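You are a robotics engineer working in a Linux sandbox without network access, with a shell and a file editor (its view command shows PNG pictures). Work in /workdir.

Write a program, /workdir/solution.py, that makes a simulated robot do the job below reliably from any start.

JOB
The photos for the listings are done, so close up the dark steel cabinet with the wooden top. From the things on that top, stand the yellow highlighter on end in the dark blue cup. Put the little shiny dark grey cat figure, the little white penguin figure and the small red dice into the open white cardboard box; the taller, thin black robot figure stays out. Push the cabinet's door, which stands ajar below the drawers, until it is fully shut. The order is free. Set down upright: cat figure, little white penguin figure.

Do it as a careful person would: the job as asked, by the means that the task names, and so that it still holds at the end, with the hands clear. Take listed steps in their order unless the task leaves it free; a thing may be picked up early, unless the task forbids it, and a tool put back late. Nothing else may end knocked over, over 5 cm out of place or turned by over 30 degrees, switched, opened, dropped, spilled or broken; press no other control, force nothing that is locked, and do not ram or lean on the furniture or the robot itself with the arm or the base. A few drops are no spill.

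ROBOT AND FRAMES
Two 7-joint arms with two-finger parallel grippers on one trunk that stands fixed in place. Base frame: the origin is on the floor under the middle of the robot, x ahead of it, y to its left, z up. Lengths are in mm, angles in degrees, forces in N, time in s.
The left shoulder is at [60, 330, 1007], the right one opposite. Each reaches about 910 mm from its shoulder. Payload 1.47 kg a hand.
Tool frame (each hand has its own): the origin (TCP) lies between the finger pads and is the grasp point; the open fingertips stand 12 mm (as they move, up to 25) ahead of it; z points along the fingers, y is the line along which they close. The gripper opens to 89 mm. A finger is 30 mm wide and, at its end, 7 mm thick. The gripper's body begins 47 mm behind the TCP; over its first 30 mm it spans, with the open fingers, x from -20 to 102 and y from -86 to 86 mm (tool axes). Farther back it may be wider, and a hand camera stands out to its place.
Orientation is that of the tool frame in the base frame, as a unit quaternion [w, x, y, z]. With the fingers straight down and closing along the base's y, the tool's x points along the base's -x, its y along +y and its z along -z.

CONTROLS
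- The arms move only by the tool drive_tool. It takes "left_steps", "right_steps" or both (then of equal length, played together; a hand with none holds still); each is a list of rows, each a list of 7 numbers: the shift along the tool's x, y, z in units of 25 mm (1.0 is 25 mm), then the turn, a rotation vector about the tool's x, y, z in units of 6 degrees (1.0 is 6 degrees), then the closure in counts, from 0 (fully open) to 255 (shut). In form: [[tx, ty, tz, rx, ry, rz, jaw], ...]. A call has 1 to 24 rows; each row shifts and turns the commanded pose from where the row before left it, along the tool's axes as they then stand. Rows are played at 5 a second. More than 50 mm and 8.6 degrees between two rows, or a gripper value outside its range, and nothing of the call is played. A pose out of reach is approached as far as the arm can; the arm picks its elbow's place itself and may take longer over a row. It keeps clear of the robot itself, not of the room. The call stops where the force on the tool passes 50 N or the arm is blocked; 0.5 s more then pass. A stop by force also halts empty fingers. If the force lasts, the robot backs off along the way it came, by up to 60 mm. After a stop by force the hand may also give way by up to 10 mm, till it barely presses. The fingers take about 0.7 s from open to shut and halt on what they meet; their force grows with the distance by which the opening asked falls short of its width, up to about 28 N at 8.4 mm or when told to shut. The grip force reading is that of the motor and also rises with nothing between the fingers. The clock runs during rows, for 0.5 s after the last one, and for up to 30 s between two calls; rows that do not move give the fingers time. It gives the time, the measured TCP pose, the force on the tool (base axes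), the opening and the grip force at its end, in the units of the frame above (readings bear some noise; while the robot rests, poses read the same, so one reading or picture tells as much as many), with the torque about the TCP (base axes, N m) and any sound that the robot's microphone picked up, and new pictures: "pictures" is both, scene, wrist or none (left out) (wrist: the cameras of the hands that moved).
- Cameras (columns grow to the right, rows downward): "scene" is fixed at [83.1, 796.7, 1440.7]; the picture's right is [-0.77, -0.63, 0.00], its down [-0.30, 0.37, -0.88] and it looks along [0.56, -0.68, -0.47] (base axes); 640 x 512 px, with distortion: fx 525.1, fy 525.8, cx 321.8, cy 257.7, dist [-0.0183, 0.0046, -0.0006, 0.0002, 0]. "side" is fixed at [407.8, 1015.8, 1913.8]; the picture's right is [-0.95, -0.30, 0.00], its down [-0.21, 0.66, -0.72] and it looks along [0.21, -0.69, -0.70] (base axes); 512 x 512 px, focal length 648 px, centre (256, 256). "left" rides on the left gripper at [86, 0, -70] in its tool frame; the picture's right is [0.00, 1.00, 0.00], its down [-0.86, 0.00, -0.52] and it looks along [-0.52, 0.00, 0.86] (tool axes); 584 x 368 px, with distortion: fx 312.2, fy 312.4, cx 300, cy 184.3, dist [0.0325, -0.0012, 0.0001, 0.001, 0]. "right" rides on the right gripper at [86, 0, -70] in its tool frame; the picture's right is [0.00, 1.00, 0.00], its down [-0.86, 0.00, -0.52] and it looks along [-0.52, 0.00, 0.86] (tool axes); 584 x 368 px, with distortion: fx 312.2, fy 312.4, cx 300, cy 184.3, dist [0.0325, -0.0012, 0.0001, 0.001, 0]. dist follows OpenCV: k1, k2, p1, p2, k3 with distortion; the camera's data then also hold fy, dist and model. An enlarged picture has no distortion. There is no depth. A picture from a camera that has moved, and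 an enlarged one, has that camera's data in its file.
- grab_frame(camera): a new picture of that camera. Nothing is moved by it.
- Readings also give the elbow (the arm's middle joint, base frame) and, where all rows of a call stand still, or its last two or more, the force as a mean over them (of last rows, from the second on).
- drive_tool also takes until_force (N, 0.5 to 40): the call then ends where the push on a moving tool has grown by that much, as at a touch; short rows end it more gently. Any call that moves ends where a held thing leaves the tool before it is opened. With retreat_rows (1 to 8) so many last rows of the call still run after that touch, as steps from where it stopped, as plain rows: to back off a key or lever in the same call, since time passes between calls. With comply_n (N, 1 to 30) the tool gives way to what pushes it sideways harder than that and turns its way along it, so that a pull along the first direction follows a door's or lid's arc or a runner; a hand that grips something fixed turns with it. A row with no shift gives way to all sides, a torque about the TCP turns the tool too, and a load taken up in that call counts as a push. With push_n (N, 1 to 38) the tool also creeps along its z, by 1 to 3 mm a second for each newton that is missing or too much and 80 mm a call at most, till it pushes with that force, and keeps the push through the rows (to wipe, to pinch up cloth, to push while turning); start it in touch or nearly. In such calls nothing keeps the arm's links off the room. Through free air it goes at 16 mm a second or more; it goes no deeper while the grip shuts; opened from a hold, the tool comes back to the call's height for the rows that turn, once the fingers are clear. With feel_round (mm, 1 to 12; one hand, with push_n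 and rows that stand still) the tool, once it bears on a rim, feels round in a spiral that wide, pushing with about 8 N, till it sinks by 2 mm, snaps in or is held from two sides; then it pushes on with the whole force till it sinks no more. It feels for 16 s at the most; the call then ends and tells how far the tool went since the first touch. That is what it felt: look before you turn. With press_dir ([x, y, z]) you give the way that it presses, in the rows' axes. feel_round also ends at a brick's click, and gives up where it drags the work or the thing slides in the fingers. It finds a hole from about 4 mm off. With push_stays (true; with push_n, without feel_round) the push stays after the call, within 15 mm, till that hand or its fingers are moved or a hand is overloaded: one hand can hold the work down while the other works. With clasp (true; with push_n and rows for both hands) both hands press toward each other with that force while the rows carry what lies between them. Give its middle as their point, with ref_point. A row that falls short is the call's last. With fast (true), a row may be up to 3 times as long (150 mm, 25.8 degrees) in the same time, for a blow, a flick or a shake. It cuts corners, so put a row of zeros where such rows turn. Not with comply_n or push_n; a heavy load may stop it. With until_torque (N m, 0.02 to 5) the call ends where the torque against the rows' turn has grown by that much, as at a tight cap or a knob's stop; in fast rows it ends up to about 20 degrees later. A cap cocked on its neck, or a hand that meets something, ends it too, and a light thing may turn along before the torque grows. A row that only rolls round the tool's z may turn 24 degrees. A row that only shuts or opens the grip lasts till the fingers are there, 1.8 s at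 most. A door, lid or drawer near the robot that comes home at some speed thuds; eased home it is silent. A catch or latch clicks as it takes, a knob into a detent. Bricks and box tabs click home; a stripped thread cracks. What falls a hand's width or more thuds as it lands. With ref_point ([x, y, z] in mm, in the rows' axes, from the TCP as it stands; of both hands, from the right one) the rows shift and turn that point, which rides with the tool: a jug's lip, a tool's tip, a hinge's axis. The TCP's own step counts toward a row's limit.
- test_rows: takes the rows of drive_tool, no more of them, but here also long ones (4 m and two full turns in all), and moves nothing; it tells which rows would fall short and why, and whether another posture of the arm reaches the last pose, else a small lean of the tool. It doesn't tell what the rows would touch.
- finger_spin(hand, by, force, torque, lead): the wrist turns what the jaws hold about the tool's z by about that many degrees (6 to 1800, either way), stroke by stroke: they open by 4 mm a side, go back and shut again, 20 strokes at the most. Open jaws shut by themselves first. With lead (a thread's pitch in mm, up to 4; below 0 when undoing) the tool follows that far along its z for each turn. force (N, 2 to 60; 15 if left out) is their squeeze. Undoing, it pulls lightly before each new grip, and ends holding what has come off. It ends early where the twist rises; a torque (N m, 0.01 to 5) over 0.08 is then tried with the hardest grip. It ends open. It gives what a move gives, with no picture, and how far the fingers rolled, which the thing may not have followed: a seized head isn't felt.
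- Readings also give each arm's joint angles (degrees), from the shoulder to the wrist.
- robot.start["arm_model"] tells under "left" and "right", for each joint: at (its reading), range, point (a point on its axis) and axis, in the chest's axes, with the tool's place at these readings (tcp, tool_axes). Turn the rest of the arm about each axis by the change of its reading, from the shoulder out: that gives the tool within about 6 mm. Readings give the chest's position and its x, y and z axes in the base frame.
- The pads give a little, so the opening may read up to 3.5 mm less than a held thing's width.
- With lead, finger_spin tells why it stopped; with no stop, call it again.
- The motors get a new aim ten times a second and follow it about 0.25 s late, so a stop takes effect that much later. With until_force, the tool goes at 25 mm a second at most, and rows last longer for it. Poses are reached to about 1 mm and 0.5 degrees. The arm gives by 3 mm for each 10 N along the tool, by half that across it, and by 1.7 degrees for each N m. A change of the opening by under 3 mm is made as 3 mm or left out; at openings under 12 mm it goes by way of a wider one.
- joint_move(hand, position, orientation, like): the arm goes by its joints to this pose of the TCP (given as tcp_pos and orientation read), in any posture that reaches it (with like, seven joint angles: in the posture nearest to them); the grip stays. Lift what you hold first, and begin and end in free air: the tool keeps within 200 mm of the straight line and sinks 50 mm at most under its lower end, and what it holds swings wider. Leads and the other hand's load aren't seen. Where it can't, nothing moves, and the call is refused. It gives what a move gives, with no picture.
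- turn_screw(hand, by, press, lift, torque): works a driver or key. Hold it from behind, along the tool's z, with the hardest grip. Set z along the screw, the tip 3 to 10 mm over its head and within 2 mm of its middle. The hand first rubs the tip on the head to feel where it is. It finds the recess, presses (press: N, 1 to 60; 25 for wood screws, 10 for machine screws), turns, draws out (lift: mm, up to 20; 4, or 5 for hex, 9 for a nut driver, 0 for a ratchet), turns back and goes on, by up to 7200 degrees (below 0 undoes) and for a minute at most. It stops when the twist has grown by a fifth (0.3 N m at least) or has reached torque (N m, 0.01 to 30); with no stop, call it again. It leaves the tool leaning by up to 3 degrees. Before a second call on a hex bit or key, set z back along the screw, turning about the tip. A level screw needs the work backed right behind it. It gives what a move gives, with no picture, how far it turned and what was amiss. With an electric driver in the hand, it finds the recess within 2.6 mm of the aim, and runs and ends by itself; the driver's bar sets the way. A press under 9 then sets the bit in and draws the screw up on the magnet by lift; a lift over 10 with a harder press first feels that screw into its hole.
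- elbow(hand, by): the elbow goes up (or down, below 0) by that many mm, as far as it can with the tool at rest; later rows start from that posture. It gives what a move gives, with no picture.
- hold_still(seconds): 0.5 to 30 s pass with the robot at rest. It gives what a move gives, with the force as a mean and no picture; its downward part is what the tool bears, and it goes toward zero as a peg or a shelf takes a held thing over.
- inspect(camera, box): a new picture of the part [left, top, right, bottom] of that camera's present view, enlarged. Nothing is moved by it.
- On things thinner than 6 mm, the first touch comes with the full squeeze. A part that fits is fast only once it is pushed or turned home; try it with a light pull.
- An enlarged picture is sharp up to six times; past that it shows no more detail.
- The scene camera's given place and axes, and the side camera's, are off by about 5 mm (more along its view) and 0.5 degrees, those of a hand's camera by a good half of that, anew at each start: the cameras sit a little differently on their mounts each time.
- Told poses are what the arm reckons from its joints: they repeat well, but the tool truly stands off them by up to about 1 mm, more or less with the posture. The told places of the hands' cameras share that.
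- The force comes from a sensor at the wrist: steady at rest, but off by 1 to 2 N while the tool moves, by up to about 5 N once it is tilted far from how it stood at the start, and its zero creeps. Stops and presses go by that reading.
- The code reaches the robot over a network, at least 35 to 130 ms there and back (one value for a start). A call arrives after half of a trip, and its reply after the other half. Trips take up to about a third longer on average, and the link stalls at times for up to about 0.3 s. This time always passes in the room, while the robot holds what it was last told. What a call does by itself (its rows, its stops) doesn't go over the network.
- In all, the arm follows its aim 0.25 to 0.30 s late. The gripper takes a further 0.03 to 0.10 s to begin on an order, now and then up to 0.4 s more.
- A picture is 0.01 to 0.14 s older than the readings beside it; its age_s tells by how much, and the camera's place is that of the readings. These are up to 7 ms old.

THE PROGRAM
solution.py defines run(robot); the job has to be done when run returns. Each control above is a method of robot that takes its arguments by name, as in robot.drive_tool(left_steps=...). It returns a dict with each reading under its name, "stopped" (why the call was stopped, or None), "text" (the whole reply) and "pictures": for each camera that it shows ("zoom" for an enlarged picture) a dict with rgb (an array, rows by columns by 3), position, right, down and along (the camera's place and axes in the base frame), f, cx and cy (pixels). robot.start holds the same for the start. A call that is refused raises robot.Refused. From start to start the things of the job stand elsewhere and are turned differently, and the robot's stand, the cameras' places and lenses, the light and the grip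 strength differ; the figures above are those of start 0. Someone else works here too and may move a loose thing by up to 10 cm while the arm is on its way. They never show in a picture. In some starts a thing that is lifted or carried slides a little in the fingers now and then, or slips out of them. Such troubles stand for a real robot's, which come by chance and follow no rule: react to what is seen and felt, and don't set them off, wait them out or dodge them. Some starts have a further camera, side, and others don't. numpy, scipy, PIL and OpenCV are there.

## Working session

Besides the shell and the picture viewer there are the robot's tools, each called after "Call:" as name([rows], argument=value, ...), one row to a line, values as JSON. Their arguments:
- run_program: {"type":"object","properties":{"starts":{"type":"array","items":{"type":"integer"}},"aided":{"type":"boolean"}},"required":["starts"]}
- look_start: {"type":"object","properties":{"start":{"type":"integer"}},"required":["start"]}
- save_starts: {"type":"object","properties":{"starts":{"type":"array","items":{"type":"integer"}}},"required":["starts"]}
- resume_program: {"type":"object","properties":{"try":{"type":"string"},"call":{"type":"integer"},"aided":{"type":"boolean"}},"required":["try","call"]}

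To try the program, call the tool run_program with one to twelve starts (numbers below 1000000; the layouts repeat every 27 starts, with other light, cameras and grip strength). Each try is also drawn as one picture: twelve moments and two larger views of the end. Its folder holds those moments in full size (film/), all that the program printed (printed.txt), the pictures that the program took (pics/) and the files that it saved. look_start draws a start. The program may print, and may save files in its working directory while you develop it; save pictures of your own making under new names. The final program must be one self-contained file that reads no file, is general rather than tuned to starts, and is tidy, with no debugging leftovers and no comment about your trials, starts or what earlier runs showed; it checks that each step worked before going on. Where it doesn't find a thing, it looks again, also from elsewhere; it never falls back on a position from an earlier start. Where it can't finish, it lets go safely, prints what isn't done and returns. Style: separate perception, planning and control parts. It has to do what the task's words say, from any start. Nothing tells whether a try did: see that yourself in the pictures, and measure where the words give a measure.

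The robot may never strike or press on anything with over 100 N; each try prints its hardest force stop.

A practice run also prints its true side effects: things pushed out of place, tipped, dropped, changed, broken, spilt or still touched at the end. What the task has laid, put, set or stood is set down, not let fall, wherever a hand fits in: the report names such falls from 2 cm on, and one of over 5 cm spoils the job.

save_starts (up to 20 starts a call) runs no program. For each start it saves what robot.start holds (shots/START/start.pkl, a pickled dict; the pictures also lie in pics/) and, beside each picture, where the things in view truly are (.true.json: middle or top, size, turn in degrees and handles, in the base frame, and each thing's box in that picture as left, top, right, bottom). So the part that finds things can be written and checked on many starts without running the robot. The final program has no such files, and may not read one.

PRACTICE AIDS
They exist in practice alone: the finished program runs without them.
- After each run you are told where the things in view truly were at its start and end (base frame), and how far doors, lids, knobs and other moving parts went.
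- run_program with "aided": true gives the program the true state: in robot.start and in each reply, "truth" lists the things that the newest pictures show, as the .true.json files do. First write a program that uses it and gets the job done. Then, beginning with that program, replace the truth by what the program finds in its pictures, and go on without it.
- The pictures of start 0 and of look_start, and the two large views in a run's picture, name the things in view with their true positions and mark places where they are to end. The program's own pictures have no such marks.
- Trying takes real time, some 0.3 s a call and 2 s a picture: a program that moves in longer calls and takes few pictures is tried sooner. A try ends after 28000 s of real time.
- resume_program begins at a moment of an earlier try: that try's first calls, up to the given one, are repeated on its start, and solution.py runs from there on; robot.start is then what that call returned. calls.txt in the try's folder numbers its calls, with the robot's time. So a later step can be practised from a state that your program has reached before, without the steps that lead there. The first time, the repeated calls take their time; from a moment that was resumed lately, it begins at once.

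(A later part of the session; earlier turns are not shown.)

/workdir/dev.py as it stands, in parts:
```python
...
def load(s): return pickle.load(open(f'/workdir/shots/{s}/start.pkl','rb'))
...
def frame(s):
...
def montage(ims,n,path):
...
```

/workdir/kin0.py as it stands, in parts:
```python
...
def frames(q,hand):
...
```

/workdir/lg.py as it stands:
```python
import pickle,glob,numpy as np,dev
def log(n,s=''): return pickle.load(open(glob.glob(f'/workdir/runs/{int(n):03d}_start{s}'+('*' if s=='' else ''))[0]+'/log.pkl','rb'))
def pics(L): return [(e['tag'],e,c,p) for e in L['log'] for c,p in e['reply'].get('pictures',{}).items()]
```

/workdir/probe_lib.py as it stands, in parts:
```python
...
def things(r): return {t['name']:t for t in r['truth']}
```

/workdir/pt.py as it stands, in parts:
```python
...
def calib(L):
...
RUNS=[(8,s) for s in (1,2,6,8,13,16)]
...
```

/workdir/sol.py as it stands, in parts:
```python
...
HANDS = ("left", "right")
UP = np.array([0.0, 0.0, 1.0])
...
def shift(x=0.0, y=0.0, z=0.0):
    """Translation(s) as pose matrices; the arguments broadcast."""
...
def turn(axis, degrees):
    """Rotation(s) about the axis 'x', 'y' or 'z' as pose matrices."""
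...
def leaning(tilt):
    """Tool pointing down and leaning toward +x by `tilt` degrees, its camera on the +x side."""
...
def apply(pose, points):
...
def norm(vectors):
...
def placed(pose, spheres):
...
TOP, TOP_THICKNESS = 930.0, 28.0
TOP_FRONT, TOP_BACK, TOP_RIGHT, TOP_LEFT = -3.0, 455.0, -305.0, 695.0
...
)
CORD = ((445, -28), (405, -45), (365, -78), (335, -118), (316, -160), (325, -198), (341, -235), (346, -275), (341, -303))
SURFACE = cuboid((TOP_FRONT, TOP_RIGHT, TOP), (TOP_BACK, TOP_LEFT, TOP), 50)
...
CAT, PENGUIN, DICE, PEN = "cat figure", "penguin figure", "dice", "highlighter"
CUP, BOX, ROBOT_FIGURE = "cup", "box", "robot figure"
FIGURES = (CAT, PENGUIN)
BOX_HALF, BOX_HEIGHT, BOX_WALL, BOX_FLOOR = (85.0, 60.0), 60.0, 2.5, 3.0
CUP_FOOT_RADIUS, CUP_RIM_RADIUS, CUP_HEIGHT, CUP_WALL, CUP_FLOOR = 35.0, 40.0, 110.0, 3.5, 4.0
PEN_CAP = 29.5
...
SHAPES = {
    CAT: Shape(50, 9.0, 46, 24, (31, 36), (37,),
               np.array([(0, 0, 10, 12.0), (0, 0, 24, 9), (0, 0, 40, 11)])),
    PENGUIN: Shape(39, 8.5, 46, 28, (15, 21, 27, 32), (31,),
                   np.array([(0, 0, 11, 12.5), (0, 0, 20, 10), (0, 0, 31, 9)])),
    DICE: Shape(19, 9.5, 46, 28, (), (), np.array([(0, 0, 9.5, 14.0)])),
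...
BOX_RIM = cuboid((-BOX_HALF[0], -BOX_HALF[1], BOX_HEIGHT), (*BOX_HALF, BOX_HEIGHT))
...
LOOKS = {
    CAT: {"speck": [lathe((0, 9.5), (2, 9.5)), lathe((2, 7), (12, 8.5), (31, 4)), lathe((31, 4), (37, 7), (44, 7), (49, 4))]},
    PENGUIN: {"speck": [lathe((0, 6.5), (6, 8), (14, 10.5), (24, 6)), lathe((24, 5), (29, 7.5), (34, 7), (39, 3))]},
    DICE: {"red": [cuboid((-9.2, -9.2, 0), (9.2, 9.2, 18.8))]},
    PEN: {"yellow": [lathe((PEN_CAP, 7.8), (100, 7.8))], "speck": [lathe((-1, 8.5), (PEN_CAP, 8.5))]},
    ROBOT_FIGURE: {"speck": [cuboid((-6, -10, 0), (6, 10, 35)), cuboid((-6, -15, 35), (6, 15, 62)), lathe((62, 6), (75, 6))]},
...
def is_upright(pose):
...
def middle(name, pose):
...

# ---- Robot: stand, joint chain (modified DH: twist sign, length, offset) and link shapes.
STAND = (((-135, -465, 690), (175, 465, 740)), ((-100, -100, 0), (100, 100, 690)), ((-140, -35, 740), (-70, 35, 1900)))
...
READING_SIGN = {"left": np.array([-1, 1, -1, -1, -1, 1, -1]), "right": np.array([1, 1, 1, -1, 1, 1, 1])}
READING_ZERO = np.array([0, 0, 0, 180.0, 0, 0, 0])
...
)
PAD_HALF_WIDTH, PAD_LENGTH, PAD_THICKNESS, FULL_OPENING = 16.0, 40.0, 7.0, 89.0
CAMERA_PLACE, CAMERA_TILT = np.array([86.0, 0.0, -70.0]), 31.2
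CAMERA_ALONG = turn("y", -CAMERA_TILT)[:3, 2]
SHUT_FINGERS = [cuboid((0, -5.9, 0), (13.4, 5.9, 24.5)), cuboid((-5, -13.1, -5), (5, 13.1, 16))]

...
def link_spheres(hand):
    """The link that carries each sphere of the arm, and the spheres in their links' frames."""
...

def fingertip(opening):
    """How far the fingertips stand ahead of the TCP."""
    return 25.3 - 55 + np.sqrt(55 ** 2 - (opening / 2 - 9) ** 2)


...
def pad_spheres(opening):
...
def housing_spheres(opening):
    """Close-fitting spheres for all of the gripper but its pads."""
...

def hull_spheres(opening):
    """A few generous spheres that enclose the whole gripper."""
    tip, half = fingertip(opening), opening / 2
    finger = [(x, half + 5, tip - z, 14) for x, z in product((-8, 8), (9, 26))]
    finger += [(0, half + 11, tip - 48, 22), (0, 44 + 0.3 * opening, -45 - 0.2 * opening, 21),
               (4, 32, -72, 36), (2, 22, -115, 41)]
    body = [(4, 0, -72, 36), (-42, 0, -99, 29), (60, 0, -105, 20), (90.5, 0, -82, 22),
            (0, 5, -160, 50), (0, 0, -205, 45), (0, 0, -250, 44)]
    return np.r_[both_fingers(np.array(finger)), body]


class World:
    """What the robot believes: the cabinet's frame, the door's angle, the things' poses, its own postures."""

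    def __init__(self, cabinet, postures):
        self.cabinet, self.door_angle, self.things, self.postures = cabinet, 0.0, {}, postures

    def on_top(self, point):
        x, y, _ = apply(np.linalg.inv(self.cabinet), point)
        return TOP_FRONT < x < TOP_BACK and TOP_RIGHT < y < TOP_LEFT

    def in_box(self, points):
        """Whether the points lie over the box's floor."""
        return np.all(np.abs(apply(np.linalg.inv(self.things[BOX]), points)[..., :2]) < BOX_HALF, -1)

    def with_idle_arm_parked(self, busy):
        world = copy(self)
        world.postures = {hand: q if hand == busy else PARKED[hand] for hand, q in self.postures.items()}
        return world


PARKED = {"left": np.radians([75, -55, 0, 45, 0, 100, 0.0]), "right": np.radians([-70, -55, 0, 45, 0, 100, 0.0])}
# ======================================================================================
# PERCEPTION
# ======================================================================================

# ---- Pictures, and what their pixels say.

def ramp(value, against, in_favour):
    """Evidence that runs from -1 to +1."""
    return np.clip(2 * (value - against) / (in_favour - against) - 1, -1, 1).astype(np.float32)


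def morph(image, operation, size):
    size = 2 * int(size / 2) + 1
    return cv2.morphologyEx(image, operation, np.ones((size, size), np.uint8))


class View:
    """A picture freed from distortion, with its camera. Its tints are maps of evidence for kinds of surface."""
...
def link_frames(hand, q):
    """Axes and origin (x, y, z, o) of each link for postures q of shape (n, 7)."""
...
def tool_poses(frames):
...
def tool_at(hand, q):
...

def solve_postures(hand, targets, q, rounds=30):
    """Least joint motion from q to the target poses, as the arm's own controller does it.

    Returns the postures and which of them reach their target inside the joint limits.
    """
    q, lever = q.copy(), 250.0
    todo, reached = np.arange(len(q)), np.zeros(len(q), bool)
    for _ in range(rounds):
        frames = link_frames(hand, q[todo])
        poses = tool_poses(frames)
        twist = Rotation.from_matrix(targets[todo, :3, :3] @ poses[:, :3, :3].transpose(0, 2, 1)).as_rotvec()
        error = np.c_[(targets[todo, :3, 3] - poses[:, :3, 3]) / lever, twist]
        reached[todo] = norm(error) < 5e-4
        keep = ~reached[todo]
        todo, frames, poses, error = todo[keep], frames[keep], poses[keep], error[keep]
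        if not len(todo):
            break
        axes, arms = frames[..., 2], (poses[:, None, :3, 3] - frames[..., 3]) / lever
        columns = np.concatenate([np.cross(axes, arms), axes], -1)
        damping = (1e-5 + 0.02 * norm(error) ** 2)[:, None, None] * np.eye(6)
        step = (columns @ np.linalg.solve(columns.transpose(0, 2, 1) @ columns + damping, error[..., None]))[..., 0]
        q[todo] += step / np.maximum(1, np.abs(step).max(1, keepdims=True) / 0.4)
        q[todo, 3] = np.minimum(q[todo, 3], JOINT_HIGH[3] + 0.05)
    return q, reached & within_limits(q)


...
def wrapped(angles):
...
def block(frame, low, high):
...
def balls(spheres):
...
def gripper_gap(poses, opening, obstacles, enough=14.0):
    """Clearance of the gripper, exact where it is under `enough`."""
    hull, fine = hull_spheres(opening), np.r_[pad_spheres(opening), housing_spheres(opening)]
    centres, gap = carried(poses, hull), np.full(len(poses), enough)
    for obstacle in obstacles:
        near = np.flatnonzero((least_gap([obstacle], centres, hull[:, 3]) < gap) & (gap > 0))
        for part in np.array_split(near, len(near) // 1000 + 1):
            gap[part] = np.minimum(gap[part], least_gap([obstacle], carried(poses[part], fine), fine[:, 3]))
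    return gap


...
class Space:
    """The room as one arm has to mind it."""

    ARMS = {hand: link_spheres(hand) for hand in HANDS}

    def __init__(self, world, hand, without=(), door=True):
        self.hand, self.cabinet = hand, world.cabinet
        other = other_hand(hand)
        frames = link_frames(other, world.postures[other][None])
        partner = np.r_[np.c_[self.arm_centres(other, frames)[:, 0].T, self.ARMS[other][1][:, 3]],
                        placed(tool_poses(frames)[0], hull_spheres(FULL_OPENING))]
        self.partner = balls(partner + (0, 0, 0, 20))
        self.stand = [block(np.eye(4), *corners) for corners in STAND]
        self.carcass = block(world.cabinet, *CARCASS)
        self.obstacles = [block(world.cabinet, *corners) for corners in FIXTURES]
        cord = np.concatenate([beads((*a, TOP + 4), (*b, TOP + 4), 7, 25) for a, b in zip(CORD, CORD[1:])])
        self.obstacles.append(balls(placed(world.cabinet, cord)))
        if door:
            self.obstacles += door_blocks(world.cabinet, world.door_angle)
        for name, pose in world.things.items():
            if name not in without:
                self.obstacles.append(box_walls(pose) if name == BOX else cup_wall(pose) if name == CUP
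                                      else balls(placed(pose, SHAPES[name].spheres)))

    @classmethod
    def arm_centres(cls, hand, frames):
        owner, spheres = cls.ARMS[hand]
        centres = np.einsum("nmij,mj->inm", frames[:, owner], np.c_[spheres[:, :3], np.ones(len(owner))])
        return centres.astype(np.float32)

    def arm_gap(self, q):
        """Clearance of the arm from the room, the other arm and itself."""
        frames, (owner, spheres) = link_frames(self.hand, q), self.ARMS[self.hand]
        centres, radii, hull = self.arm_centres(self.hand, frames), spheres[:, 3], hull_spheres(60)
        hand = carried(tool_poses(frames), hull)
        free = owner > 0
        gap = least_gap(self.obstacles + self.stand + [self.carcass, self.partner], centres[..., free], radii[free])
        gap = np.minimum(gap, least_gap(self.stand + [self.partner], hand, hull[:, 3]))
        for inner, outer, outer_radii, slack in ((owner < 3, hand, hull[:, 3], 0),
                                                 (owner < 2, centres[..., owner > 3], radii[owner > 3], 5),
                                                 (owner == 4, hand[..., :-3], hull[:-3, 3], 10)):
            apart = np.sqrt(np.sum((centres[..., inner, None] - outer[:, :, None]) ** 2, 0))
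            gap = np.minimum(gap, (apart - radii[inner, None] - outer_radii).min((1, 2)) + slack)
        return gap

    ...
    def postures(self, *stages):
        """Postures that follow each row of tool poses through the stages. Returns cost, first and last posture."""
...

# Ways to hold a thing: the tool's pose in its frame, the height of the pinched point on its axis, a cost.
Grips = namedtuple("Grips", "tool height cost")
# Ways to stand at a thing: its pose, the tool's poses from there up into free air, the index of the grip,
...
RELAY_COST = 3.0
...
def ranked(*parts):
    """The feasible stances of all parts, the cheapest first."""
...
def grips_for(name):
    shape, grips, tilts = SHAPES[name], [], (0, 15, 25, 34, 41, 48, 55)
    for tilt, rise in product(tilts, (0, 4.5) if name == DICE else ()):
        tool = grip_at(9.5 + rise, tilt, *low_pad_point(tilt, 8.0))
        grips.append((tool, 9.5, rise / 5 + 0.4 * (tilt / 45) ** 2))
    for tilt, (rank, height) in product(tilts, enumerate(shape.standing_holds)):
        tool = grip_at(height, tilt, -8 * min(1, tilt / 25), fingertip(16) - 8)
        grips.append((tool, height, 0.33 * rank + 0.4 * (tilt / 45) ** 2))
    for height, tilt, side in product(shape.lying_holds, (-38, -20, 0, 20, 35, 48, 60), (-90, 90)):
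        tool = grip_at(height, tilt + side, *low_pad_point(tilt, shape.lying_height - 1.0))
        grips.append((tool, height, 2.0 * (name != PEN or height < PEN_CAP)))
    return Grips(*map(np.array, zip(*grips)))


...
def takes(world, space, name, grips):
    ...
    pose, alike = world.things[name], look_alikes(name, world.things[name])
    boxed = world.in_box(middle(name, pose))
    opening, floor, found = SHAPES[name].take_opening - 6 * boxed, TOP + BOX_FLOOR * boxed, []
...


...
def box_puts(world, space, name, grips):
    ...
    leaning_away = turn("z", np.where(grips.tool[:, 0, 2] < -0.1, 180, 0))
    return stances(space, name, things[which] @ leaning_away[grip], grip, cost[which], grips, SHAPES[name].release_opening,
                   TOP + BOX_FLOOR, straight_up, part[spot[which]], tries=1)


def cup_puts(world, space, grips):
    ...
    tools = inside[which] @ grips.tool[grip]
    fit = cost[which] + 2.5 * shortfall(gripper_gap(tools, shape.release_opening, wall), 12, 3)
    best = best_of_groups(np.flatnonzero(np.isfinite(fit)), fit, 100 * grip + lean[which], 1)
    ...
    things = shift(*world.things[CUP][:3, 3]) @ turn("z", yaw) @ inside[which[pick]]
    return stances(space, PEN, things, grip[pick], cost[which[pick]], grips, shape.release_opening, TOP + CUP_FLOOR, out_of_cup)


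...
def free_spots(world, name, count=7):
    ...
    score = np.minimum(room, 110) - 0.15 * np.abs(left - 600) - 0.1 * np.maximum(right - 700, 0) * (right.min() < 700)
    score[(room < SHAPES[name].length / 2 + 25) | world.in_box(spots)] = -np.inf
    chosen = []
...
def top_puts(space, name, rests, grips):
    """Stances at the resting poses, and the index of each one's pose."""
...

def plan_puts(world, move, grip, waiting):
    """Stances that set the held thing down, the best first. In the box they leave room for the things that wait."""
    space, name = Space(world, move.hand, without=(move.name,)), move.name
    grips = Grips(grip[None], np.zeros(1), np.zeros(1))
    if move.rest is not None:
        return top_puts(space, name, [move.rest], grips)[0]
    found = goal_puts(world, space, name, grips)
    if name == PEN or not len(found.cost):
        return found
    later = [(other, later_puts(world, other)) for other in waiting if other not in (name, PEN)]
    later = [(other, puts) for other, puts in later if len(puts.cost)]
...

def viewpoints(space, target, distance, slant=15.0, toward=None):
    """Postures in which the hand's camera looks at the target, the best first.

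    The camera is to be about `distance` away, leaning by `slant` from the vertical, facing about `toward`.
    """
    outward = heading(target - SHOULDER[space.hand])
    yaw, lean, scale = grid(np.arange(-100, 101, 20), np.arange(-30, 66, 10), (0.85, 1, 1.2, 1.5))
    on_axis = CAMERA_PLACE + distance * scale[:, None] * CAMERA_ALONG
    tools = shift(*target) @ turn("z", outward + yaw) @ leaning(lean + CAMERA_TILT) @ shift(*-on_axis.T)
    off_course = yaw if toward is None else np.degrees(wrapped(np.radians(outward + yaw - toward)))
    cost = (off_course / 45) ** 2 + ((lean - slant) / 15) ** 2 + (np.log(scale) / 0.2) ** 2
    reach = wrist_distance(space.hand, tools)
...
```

```bash
cd /workdir && cat v/off.txt; cat > t17.py <<'E'
from pt import *
print({tuple(np.round(dev.load(s)['chest position'],0)) for s in range(40)})
print([k for k in dev.load(0)])
for n,s in [(7,0)]+RUNS:
    L=lg.log(n,s);last=None
    for e in L['log']:
        r=e['reply']
        if 'heard' in r.get('text','') or r.get('stopped'):
            print(s,e['tag'],e['control'],r.get('heard'),(r.get('stopped') or '')[:150])
L=lg.log(7,0)
print([e for e in L['log'] if e['control']=='grab_frame'][0]['reply']['text'][:600])
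E
python3 t17.py; cat runs/008_start1/notes.txt | head -60
```

```text
0 hig l 3.6/0.0 t60,-18 | dic l 3.1/0.1 t41,41 | pen l 3.5/0.0 t41,41 | cat l 2.3/0.0 t48,48 | door 239 l [-420.  572.] tilt -45 az  -20 tilt -30 [-61.   3.  -3.  60.  20.  30. 146.] 2 1.3s 7s
1 hig l 4.0/0.4 t60,-18 | dic l 4.1/0.0 t48,48 | pen l 4.1/0.0 t48,48 | cat l 4.6/0.0 t55,55 | door 122 l [-260.  572.] tilt -55 az   -0 tilt -25 [-44.   6. -14.  67.  23.  42. 132.] 3 1.5s 6s
2 hig l 3.3/0.1 t48,-30 | dic l 0.0/0.0 t0,0 | pen l 0.0/0.0 t0,0 | cat l 0.0/0.0 t0,0 | door 293 l [-500.  550.] tilt -35 az   -0 tilt -20 [-75.  -7.  17.  54.  26.  59.  89.] 3 2.0s 8s
3 hig l 2.7/0.6 t60,-14 | dic l 0.1/0.0 t25,25 | pen l 0.0/0.0 t0,0 | cat l 0.0/0.0 t0,0 | door 276 l [-540.  550.] tilt -35 az   -0 tilt -20 [-72. -13.  24.  48.  29.  55.  97.] 4 2.0s 9s
4 hig l 5.6/0.0 t48,-34 | dic l 0.6/0.0 t25,25 | pen l 1.0/0.0 t41,41 | cat l 0.5/0.0 t41,41 | door 141 r [-420.  550.] tilt  65 az  -40 tilt  65 [  76.   -8.  -22.   40.  -54.   94. -128.] 2 1.5s 15s
5 hig l 4.9/0.4 t-38,28 | dic l 0.2/0.2 t0,0 | pen l 0.0/0.0 t0,0 | cat l 0.0/0.0 t0,0 | door 224 l [-540.  550.] tilt -35 az   -0 tilt -20 [-77. -11.  23.  50.  28.  58.  91.] 3 1.5s 7s
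6 hig r 9.1/0.0 t-38,44 | dic l 0.3/0.0 t34,34 | pen l 1.4/0.3 t48,48 | cat r 1.7/0.0 t41,41 | door 34 r [-460.  550.] tilt -35 az   20 tilt -20 [-143.   41.  125.   47.  145.  -56.    5.] 3 1.3s 15s
7 hig l 2.5/0.4 t60,-14 | dic l 7.3/4.2 t41,41 | pen l 4.7/0.8 t48,48 | cat l 1.4/0.0 t41,41 | door 122 l [-260.  572.] tilt -55 az   -0 tilt -25 [-44.   6. -14.  67.  23.  42. 132.] 2 1.1s 8s
8 hig l 2.1/0.0 t60,-14 | dic l 2.4/0.0 t34,34 | pen r 2.3/0.0 t48,48 | cat r 2.3/0.0 t55,55 | door 11 r [-220.  550.] tilt  65 az  -40 tilt  65 [  70.  -13.  -15.   35.  -54.   94. -128.] 2 0.8s 9s
9 hig l 4.5/0.0 t-38,28 | dic l 2.1/2.0 t15,15 | pen l 0.0/0.0 t0,0 | cat l 0.0/0.0 t15,15 | door 469 l [-540.  550.] tilt -35 az   -0 tilt -35 [-111.   -3.   52.   56.   44.   59.   77.] 3 2.1s 7s
10 hig r 3.3/1.1 t60,-18 | dic l 1.6/0.1 t34,34 | pen r* 4.8/0.0 t34,34 | pen l 1.6/0.0 t41,41 | cat l 1.2/0.0 t34,34 | door 25 r [-300.  550.] tilt  65 az  -40 tilt  65 [  79.  -16.  -28.   34.  -59.   95. -128.] 2 1.0s 13s
11 hig l 2.1/0.0 t60,-14 | dic r 3.2/0.0 t41,41 | pen l 1.3/0.4 t41,41 | cat l 1.2/0.0 t55,55 | door 25 r [-300.  550.] tilt  65 az  -40 tilt  65 [  79.  -16.  -28.   34.  -59.   95. -128.] 2 1.1s 15s
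12 hig r 3.2/1.1 t60,-14 | dic l 2.8/1.3 t41,41 | pen l 1.8/0.0 t48,48 | cat r 1.1/0.0 t41,41 | door 11 r [-220.  550.] tilt  65 az  -40 tilt  65 [  70.  -13.  -15.   35.  -54.   94. -128.] 2 0.8s 10s
13 hig l 3.6/0.0 t60,-18 | dic l 4.6/0.0 t48,48 | pen l 5.1/0.0 t41,41 | cat NONE | door 25 r [-300.  550.] tilt  65 az  -40 tilt  65 [  79.  -16.  -28.   34.  -59.   95. -128.] 2 1.0s 5s
14 hig l 3.6/0.0 t60,-18 | dic l 4.3/1.5 t41,41 | pen l 2.9/0.0 t48,48 | cat r* 5.9/0.7 t55,55 | cat l 1.6/0.0 t34,34 | door 141 r [-420.  550.] tilt  65 az  -40 tilt  65 [  76.   -8.  -22.   40.  -54.   94. -128.] 2 1.5s 9s
15 hig r 5.2/0.0 t60,-26 | dic r 0.5/0.0 t34,34 | pen r 0.6/0.0 t34,34 | cat r 0.5/0.0 t34,34 | door 34 r [-460.  550.] tilt -35 az   20 tilt -20 [-143.   41.  125.   47.  145.  -56.    5.] 3 1.5s 20s
16 hig l 4.1/1.0 t48,-30 | dic l 0.5/0.4 t15,15 | pen l 0.0/0.0 t0,0 | cat l 0.0/0.0 t0,0 | door 469 l [-540.  550.] tilt -35 az   -0 tilt -35 [-111.   -3.   52.   56.   44.   59.   77.] 3 2.4s 8s
17 hig l 6.2/1.8 t-38,28 | dic l 4.5/0.4 t41,41 | pen l 2.6/0.0 t41,41 | cat l 3.2/0.0 t48,48 | door 141 r [-420.  550.] tilt  65 az  -40 tilt  65 [  76.   -8.  -22.   40.  -54.   94. -128.] 2 1.7s 8s
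18 hig l 2.1/0.0 t60,-14 | dic l 3.0/0.0 t48,48 | pen l 2.3/0.0 t48,48 | cat l 1.2/0.0 t41,41 | door 38 r [-380.  550.] tilt -45 az   -0 tilt -15 [-98.  16. 122.  55. 150. -57.  64.] 4 1.6s 8s
19 hig l 3.0/0.0 t60,-22 | dic l 3.2/0.0 t41,41 | pen l 2.5/0.0 t48,48 | cat l 2.5/0.0 t48,48 | door 122 l [-260.  572.] tilt -55 az   -0 tilt -25 [-44.   6. -14.  67.  23.  42. 132.] 2 1.2s 6s
20 hig l 3.7/0.5 t48,-30 | dic l 0.0/0.0 t0,0 | pen l 0.2/0.1 t25,25 | cat l 0.0/0.0 t0,0 | door 470 l [-540.  550.] tilt -35 az   -0 tilt -35 [-111.   -3.   52.   55.   44.   59.   77.] 3 2.2s 7s
21 hig l 4.0/0.4 t60,-18 | dic r* 7.5/0.0 t41,41 | dic l 4.2/0.0 t41,41 | pen l 5.0/0.0 t41,41 | cat l 4.0/0.0 t48,48 | door 25 r [-300.  550.] tilt  65 az  -40 tilt  65 [  79.  -16.  -28.   34.  -59.   95. -128.] 2 1.1s 8s
22 hig l 2.1/0.0 t60,-14 | dic l 3.8/0.0 t48,48 | pen l 2.6/0.0 t41,41 | cat l 2.3/0.5 t48,48 | door 239 l [-420.  572.] tilt -45 az  -20 tilt -30 [-61.   3.  -3.  60.  20.  30. 146.] 2 1.2s 6s
23 hig l* 5.1/0.0 t-20,-20 | hig l 2.1/0.0 t60,-14 | dic l 0.0/0.0 t0,0 | pen l 0.0/0.0 t0,0 | cat l 0.0/0.0 t0,0 | door 470 l [-540.  550.] tilt -35 az   -0 tilt -35 [-111.   -3.   52.   55.   44.   59.   77.] 3 2.1s 8s
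{(np.float64(0.0), np.float64(-0.0), np.float64(1007.0))}
['stopped', 'text', 'clock', 'left_tcp_pos', 'left_orientation', 'left_wrist_force', 'left_torque', 'left_gripper_width', 'left_grip_force', 'left_joint angles', 'left_elbow', 'right_tcp_pos', 'right_orientation', 'right_wrist_force', 'right_torque', 'right_gripper_width', 'right_grip_force', 'right_joint angles', 'right_elbow', 'chest position', 'chest axes', 'pictures', 'arm_model']
0 lifted highlighter joint_move None stopped (left hand): the held thing left the tool; the commanded pose is now the measured one
0 door off drive_tool click 
0 door off drive_tool click stopped in row 7 (right hand): the force on the tool changed by as much as was asked; the commanded pose now lies on the row's line, as far along as t
1 door top drive_tool click stopped in row 17 (left hand): the force on the tool changed by as much as was asked; the commanded pose now lies on the row's line, as far along as t
2 carried dice drive_tool None stopped in row 7 (left hand): the force on the tool changed by as much as was asked; the commanded pose now lies on the row's line, as far along as th
2 take cat figure drive_tool None stopped in row 9 (left hand): the held thing left the tool; the commanded pose is now the measured one
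6 take highlighter drive_tool None stopped in row 6 (left hand): the held thing left the tool; the commanded pose is now the measured one
6 take highlighter drive_tool None stopped in row 7 (right hand): the held thing left the tool; the commanded pose is now the measured one
6 door top drive_tool click 
6 door top drive_tool click stopped in row 5 (right hand): the force on the tool changed by as much as was asked; the commanded pose now lies on the row's line, as far along as t
8 door top drive_tool click 
8 door top drive_tool click stopped in row 15 (right hand): the force on the tool changed by as much as was asked; the commanded pose now lies on the row's line, as far along as 
13 door top drive_tool click stopped in row 18 (right hand): the force on the tool changed by as much as was asked; the commanded pose now lies on the row's line, as far along as 
16 take cat figure drive_tool None stopped in row 8 (left hand): the held thing left the tool; the commanded pose is now the measured one
16 lifted cat figure joint_move None stopped (left hand): the held thing left the tool; the commanded pose is now the measured one
16 door top drive_tool click 
16 door top drive_tool click stopped in row 8 (left hand): the force on the tool changed by as much as was asked; the commanded pose now lies on the row's line, as far along as th
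taken
15 survey w0.0 f0.5
17 survey w0.0 f0.7
20 survey w0.0 f0.3
24 doorview w0.0 f0.1[25.0]
32 take highligh w42.0 f1.5 in tool [-48.4  -8.2 106.1] z7 tilt14 yaw-141
35 take highligh w42.0 f1.9 in tool [-9.6 -8.4 68.2] z7 tilt14 yaw-141
36 at highlighte w42.0 f1.1 in tool [ 6.  -7.6 52.5] z7 tilt14 yaw-141
37 closed highli w22.5 f1.1 in tool [ 8.   1.4 53.9] z8 tilt12 yaw-155
40 lifted highli w22.5 f0.9 in tool [ 8.2  1.6 54.1] z81 tilt12 yaw-155
46 carried highl w22.5 f0.2 in tool [ 8.   0.3 54.4] z175 tilt77 yaw-58
50 low highlight w22.5 f0.2 in tool [ 8.6  0.6 54.8] z65 tilt77 yaw-59
53 down highligh w22.5 f2.9 in tool [ 8.9  1.1 54.3] z54 tilt76 yaw-58
55 open highligh w33.2 f-0.1 in tool [ 1.6 -0.9 54.3] z53 tilt70 yaw-46
58 left highligh w33.2 f-0.1 in tool [ 51.3  -0.2 169.3] z53 tilt70 yaw-46
74 take dice w46.0 f0.2 in tool [-55.1   0.   81.4] z9 tilt0 yaw-79
76 take dice w46.0 f0.5 in tool [-24.1   0.2  37.4] z9 tilt0 yaw-79
78 at dice w46.0 f0.0 in tool [-11.2   0.2  20. ] z9 tilt0 yaw-79
79 closed dice w18.8 f0.0 in tool [-10.6   1.1  19.4] z10 tilt0 yaw-79
81 lifted dice w18.8 f0.0 in tool [-10.5   0.7  20.5] z83 tilt0 yaw-79
92 carried dice w18.8 f0.8 in tool [-11.2   0.7  19.2] z103 tilt10 yaw16
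96 low dice w18.8 f0.5 in tool [-11.    0.4  19.7] z38 tilt0 yaw16
98 down dice w18.8 f0.8 in tool [-11.7   0.5  19.4] z29 tilt0 yaw16
99 open dice w28.8 f0.9 in tool [-21.2   0.5  33.7] z12 tilt0 yaw14
102 left dice w28.8 f1.2 in tool [-75.4  -5.4  86.9] z12 tilt0 yaw14
107 take penguin  w46.0 f0.7 in tool [-61.1   1.5  87.5] z20 tilt0 yaw-8
111 take penguin  w46.0 f0.4 in tool [-29.9  -1.2  43.3] z20 tilt0 yaw-8
112 at penguin fi w46.0 f0.4 in tool [-16.4  -0.3  25.4] z20 tilt0 yaw-8
114 closed pengui w14.8 f0.5 in tool [-16.8   0.4  24.8] z20 tilt0 yaw-9
116 lifted pengui w14.8 f0.4 in tool [-16.9   1.1  25.2] z95 tilt0 yaw-9
119 carried pengu w14.8 f0.6 in tool [-15.9   4.4  25.7] z97 tilt8 yaw12
122 low penguin f w14.8 f0.3 in tool [-16.1   0.3  25.4] z33 tilt0 yaw12
125 down penguin  w14.8 f0.2 in tool [-16.9   0.9  25.2] z23 tilt0 yaw12
126 open penguin  w28.0 f0.9 in tool [-16.9   0.5  25.3] z23 tilt0 yaw10
129 left penguin  w28.0 f0.5 in tool [-67.    0.5  82.3] z23 tilt0 yaw10
132 inbox w0.0 f0.9
140 take cat figu w46.0 f0.8 in tool [-67.7  -0.   81.3] z25 tilt0 yaw-135
143 take cat figu w46.0 f1.5 in tool [-32.9   0.5  42.2] z25 tilt0 yaw-135
144 at cat figure w46.0 f1.0 in tool [-18.5  -0.4  23.8] z25 tilt0 yaw-135
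146 closed cat fi w13.2 f0.7 in tool [-17.3   2.1  23.2] z26 tilt5 yaw-136
148 lifted cat fi w13.2 f0.7 in tool [-17.5   2.5  23.2] z100 tilt5 yaw-136
154 carried cat f w13.2 f0.8 in tool [-19.    1.9  23.7] z102 tilt10 yaw-161
157 low cat figur w13.2 f0.5 in tool [-17.2   2.1  23. ] z37 tilt5 yaw-161
159 down cat figu w13.2 f0.9 in tool [-17.6   3.   23.3] z29 tilt5 yaw-162
160 open cat figu w27.5 f0.7 in tool [-18.6   0.8  24. ] z28 tilt0 yaw-162
163 left cat figu w27.5 f1.0 in tool [-74.5  -0.1  74.8] z28 tilt0 yaw-162
165 inbox w0.0 f1.2
173 door top w0.0 f0.3[25.0]
stopped in row 17 (l click 0.6199333190918423
197 door left w0.0 f0.1[-0.0]
```

```bash
cd /workdir && tail -3 v/off.txt; cat > t17.py <<'E'
from pt import *
ims=[]
for n,s in RUNS:
    L=lg.log(n,s);px,each=calib(L);print(s,{h:' '.join(f'{a},{b}' for a,b in v[:9]) for h,v in each.items()})
    for t,e,c,p in lg.pics(L):
        if t=='inbox' and c=='zoom': ims.append(cv2.resize(p['rgb'],(380,380)))
dev.montage(ims[:8],4,'v/a.png')
E
python3 t17.py
```

```text
24 hig NONE | dic l 1.2/0.0 t34,34 | pen l 1.9/0.2 t41,41 | cat l 0.5/0.0 t34,34 | door 188 l [-300.  572.] tilt -55 az   -0 tilt -25 [-46.   2. -14.  62.  22.  41. 132.] 2 1.2s 10s
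25 hig l* 5.1/0.0 t0,0 | hig l 2.1/0.0 t60,-14 | dic l 0.1/0.0 t25,25 | pen l 0.0/0.0 t0,0 | cat l 0.0/0.0 t15,15 | door 139 l [-540.  550.] tilt -35 az   -0 tilt -20 [-85. -29.  42.  41.  43.  61.  93.] 3 1.4s 7s
26 hig l 3.6/0.0 t60,-18 | dic l 0.1/0.0 t25,25 | pen l 1.8/0.4 t48,48 | cat l 0.6/0.1 t34,34 | door 122 l [-260.  572.] tilt -55 az   -0 tilt -25 [-44.   6. -14.  67.  23.  42. 132.] 2 1.1s 6s
1 {'left': '-3,3 -3,4 -3,4 -3,5 -3,5', 'right': ''}
2 {'left': '-7,-2 -8,-2 -7,-2 -7,-1', 'right': ''}
6 {'left': '-4,2 -4,2 -7,3 -3,2', 'right': '11,7 11,4 10,5'}
8 {'left': '1,-7 5,-8 3,-7', 'right': '-2,-1 -2,0'}
13 {'left': '-1,2 -2,0 -2,0 -4,-1', 'right': '4,8 4,8'}
16 {'left': '1,1 1,1 0,1 0,2', 'right': ''}
```

View /workdir/v/a.png

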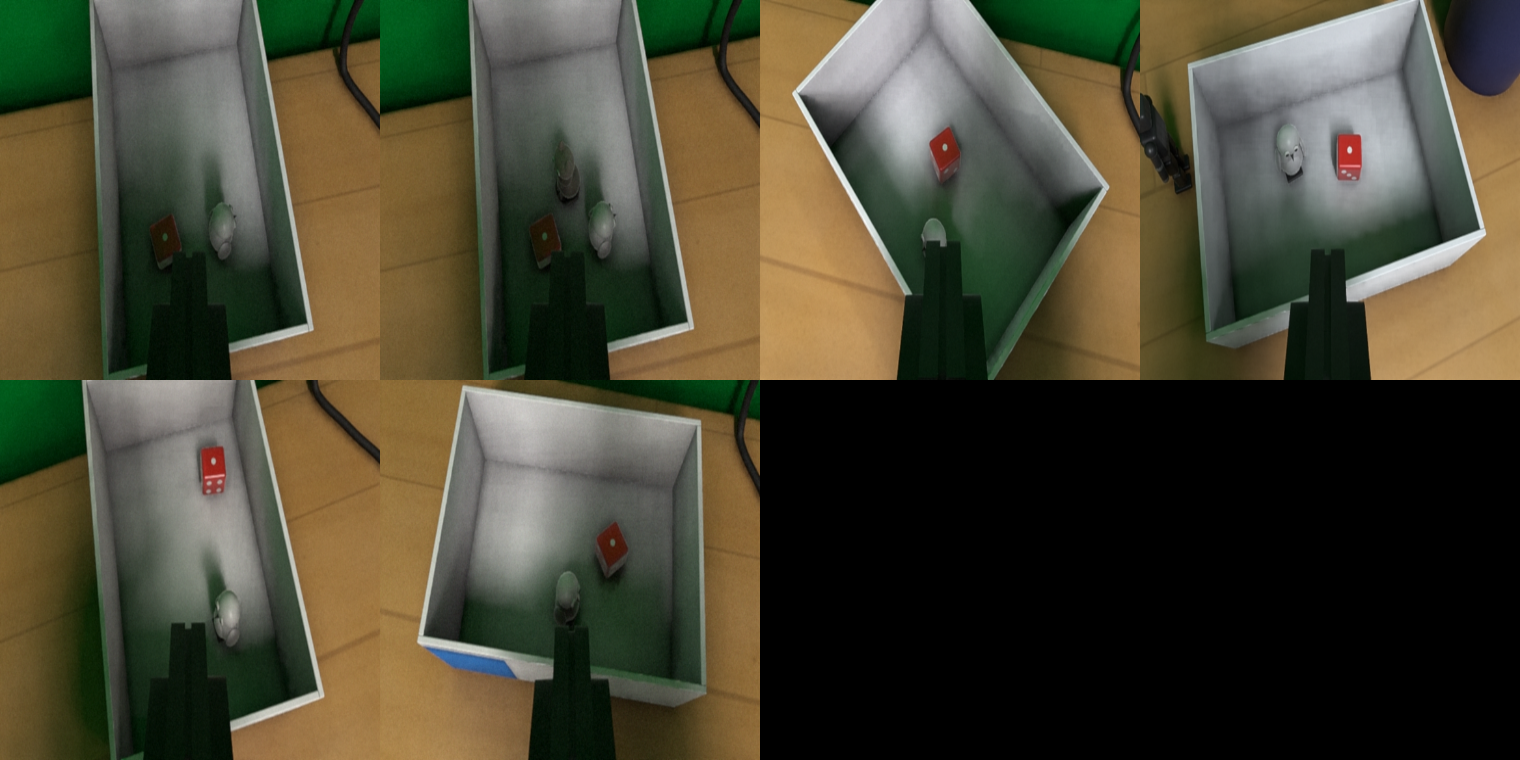

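```bash
cd /workdir && python3 - <<'E'
import re
def sub(f,a,b,n=1):
    s=open(f).read();assert s.count(a)>=1,(f,a);open(f,'w').write(s.replace(a,b) if n==0 else s.replace(a,b,n))
sub('src/10_models.py','FIGURES = (CAT, PENGUIN)\n','FIGURES = (CAT, PENGUIN)\nGOALS = {PEN: CUP, DICE: BOX, PENGUIN: BOX, CAT: BOX}\n')
sub('src/10_models.py','''# ---- Robot: stand''','''def displacement(name, before, after):
    """How far the thing's corners or ends have moved between two poses."""
    marks = BOX_RIM if name == BOX else np.outer((0, SHAPES[name].length if name in SHAPES else 0), UP)
    return norm(apply(before, marks)[:, None] - apply(after, marks)).min(1).max()


# ---- Robot: stand''')
open('src/20_world.py','w').write('''class World:
    """What the robot believes: the cabinet's frame, the door's angle, the resting things' poses, its own postures."""

    def __init__(self, cabinet, postures):
        self.cabinet, self.door_angle, self.things, self.postures = cabinet, 0.0, {}, postures

    def on_top(self, point):
        x, y, _ = apply(np.linalg.inv(self.cabinet), point)
        return TOP_FRONT < x < TOP_BACK and TOP_RIGHT < y < TOP_LEFT

    def is_within(self, container, points):
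        """Whether the points lie over the floor of the box or the cup."""
        if container not in self.things:
            return np.zeros(np.shape(points)[:-1], bool)
        local = apply(np.linalg.inv(self.things[container]), points)[..., :2]
        return np.all(np.abs(local) < BOX_HALF, -1) if container == BOX else norm(local) < CUP_RIM_RADIUS

    def contents(self, container):
        return [name for name in GOALS if name in self.things and self.is_within(container, middle(name, self.things[name]))]

    def is_stowed(self, name):
        return name in self.contents(GOALS[name]) and (name not in FIGURES or is_upright(self.things[name]))

    def missing(self):
        return [name for name in LOOKS if name not in self.things]

    def with_things(self, things):
        world = copy(self)
        world.things = dict(things)
        return world

    def with_idle_arm_parked(self, busy):
        world = copy(self)
        world.postures = {hand: q if hand == busy else PARKED[hand] for hand, q in self.postures.items()}
        return world


''')
sub('src/10_models.py','PAD_HALF_WIDTH, PAD_LENGTH','PARKED = {"left": np.radians([75, -55, 0, 45, 0, 100, 0.0]), "right": np.radians([-70, -55, 0, 45, 0, 100, 0.0])}\nPAD_HALF_WIDTH, PAD_LENGTH')
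sub('src/34_grasps.py','boxed = world.in_box(middle(name, pose))','boxed = name in world.contents(BOX)')
sub('src/34_grasps.py','world.in_box(spots)','world.is_within(BOX, spots)')
# release opening rides with the grips
sub('src/34_grasps.py','''# Ways to hold a thing: the tool's pose in its frame, the height of the pinched point on its axis, a cost.
Grips = namedtuple("Grips", "tool height cost")''','''# Ways to hold a thing: the tool's pose in its frame, the height of the pinched point on its axis and a cost;
# with the opening that lets it go.
Grips = namedtuple("Grips", "tool height cost release")''')
sub('src/34_grasps.py','return Grips(*map(np.array, zip(*grips)))','return Grips(*map(np.array, zip(*grips)), shape.release_opening)')
sub('src/34_grasps.py','''grips, SHAPES[name].release_opening,
                   TOP + BOX_FLOOR''','''grips, grips.release,
                   TOP + BOX_FLOOR''')
sub('src/34_grasps.py','gripper_gap(tools, shape.release_opening, wall)','gripper_gap(tools, grips.release, wall)')
sub('src/34_grasps.py','grips, shape.release_opening, TOP + CUP_FLOOR','grips, grips.release, TOP + CUP_FLOOR')
sub('src/34_grasps.py','''def plan_puts(world, move, grip, waiting):
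    """Stances that set the held thing down, the best first. In the box they leave room for the things that wait."""
    space, name = Space(world, move.hand, without=(move.name,)), move.name
    grips = Grips(grip[None], np.zeros(1), np.zeros(1))
    if move.rest is not None:
        return top_puts(space, name, [move.rest], grips)[0]
''','''def plan_puts(world, move, release, rests):
    """Stances that set the held thing down, the best first: at one of the rests, or without any at its goal.

    In the box they leave room for the things that are still to come.
    """
    space, name = Space(world, move.hand), move.name
    grips = Grips(move.grip[None], np.zeros(1), np.zeros(1), release)
    if rests:
        found, _ = top_puts(space, name, rests, grips)
        return ranked(found._replace(cost=found.cost + RELAY_COST * (found.thing[:, 2, 2] < 0.9)))
''')
sub('src/34_grasps.py','for other in waiting if other not in (name, PEN)]','for other in (DICE, *FIGURES) if other != name and not world.is_stowed(other)]')
sub('src/30_planning.py','''        for name, pose in world.things.items():
            if name not in without:''','''        if not world.things:
            self.obstacles.append(block(world.cabinet, *UNSEEN_CLUTTER))
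        for name, pose in world.things.items():
            if name not in without:''')
sub('src/10_models.py','CORD = (','UNSEEN_CLUTTER = ((TOP_FRONT, TOP_RIGHT, TOP), (TOP_BACK, TOP_LEFT, TOP + 125))\nCORD = (')
# arm spheres as plain functions
sub('src/30_planning.py','''    ARMS = {hand: link_spheres(hand) for hand in HANDS}

''','')
sub('src/30_planning.py','''        frames = link_frames(other, world.postures[other][None])
        partner = np.r_[np.c_[self.arm_centres(other, frames)[:, 0].T, self.ARMS[other][1][:, 3]],
                        placed(tool_poses(frames)[0], hull_spheres(FULL_OPENING))]
        self.partner = balls(partner + (0, 0, 0, 20))''','''        self.partner = balls(arm_spheres(other, world.postures[other], hull_spheres(FULL_OPENING)) + (0, 0, 0, 20))''')
sub('src/30_planning.py','''    @classmethod
    def arm_centres(cls, hand, frames):
        owner, spheres = cls.ARMS[hand]
        centres = np.einsum("nmij,mj->inm", frames[:, owner], np.c_[spheres[:, :3], np.ones(len(owner))])
        return centres.astype(np.float32)

''','')
sub('src/30_planning.py','self.ARMS[self.hand]','ARMS[self.hand]')
sub('src/30_planning.py','self.arm_centres(self.hand, frames)','arm_centres(self.hand, frames)')
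sub('src/30_planning.py','''def solve_postures(''','''def arm_centres(hand, frames):
    """Centres (3, n, m) of the links' spheres."""
    owner, spheres = ARMS[hand]
    return np.einsum("nmij,mj->inm", frames[:, owner], np.c_[spheres[:, :3], np.ones(len(owner))]).astype(np.float32)


def arm_spheres(hand, q, gripper):
    """The spheres of an arm in one posture, with those given in its tool's frame."""
    centres = arm_centres(hand, link_frames(hand, q[None]))[:, 0].T
    return np.r_[np.c_[centres, ARMS[hand][1][:, 3]], placed(tool_at(hand, q), gripper)]


def solve_postures(''')
sub('src/10_models.py','''def fingertip(opening):''','''ARMS = {hand: link_spheres(hand) for hand in HANDS}


def fingertip(opening):''')
sub('src/10_models.py','''def hull_spheres(opening):''','''def gripper_spheres(opening):
    return np.r_[pad_spheres(opening), housing_spheres(opening)]


def hull_spheres(opening):''')
sub('src/30_planning.py','np.r_[pad_spheres(opening), housing_spheres(opening)]','gripper_spheres(opening)')
sub('src/36_door.py','''def viewpoints(space, target, distance, slant=15.0, toward=None):
    """Postures in which the hand's camera looks at the target, the best first.

    The camera is to be about `distance` away, leaning by `slant` from the vertical, facing about `toward`.
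    """''','''def viewpoints(space, target, distance, slant, aside=0.0, raised=0.0):
    """Postures in which the hand's camera looks at the target, the best first.

    The camera is to be about `distance` away, with the target `slant` degrees from straight below it and `raised`
    degrees above the picture's middle. It faces away from the shoulder, turned by about `aside` degrees.
    """''')
sub('src/36_door.py','''    on_axis = CAMERA_PLACE + distance * scale[:, None] * CAMERA_ALONG
    tools = shift(*target) @ turn("z", outward + yaw) @ leaning(lean + CAMERA_TILT) @ shift(*-on_axis.T)
    off_course = yaw if toward is None else np.degrees(wrapped(np.radians(outward + yaw - toward)))
    cost = (off_course / 45) ** 2 +''','''    aim = CAMERA_PLACE + distance * scale[:, None] * turn("y", raised - CAMERA_TILT)[:3, 2]
    tools = shift(*target) @ turn("z", outward + yaw) @ leaning(lean + CAMERA_TILT - raised) @ shift(*-aim.T)
    cost = ((yaw - aside) / 35) ** 2 +''')
sub('src/10_models.py','CAMERA_ALONG = turn("y", -CAMERA_TILT)[:3, 2]\n','')
E
grep -n "in_box\|CAMERA_ALONG" src/*.py; python3 - <<'E'
import sys;sys.path.insert(0,'/workdir')
import os;os.chdir('/workdir');os.system('python3 build.py lib')
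from sol import *
import lg
L=lg.log(8,1)
for e in L['log'][::25]:
    r=e['reply'];q=np.radians(READING_ZERO+READING_SIGN['left']*np.array(r['left_joint angles']))
    print(np.round(tool_at('left',q)[:3,3]-r['left_tcp_pos'],1),end=' ')
E
```

```text
[ 0.2  0.4 -0.3] [ 0.3  0.3 -0.1] [-0.2 -0.1  0.2] [0.1 0.9 0.8] [ 0.1 -0.1  0.7] [ 0.1  0.1 -0.4] 
```

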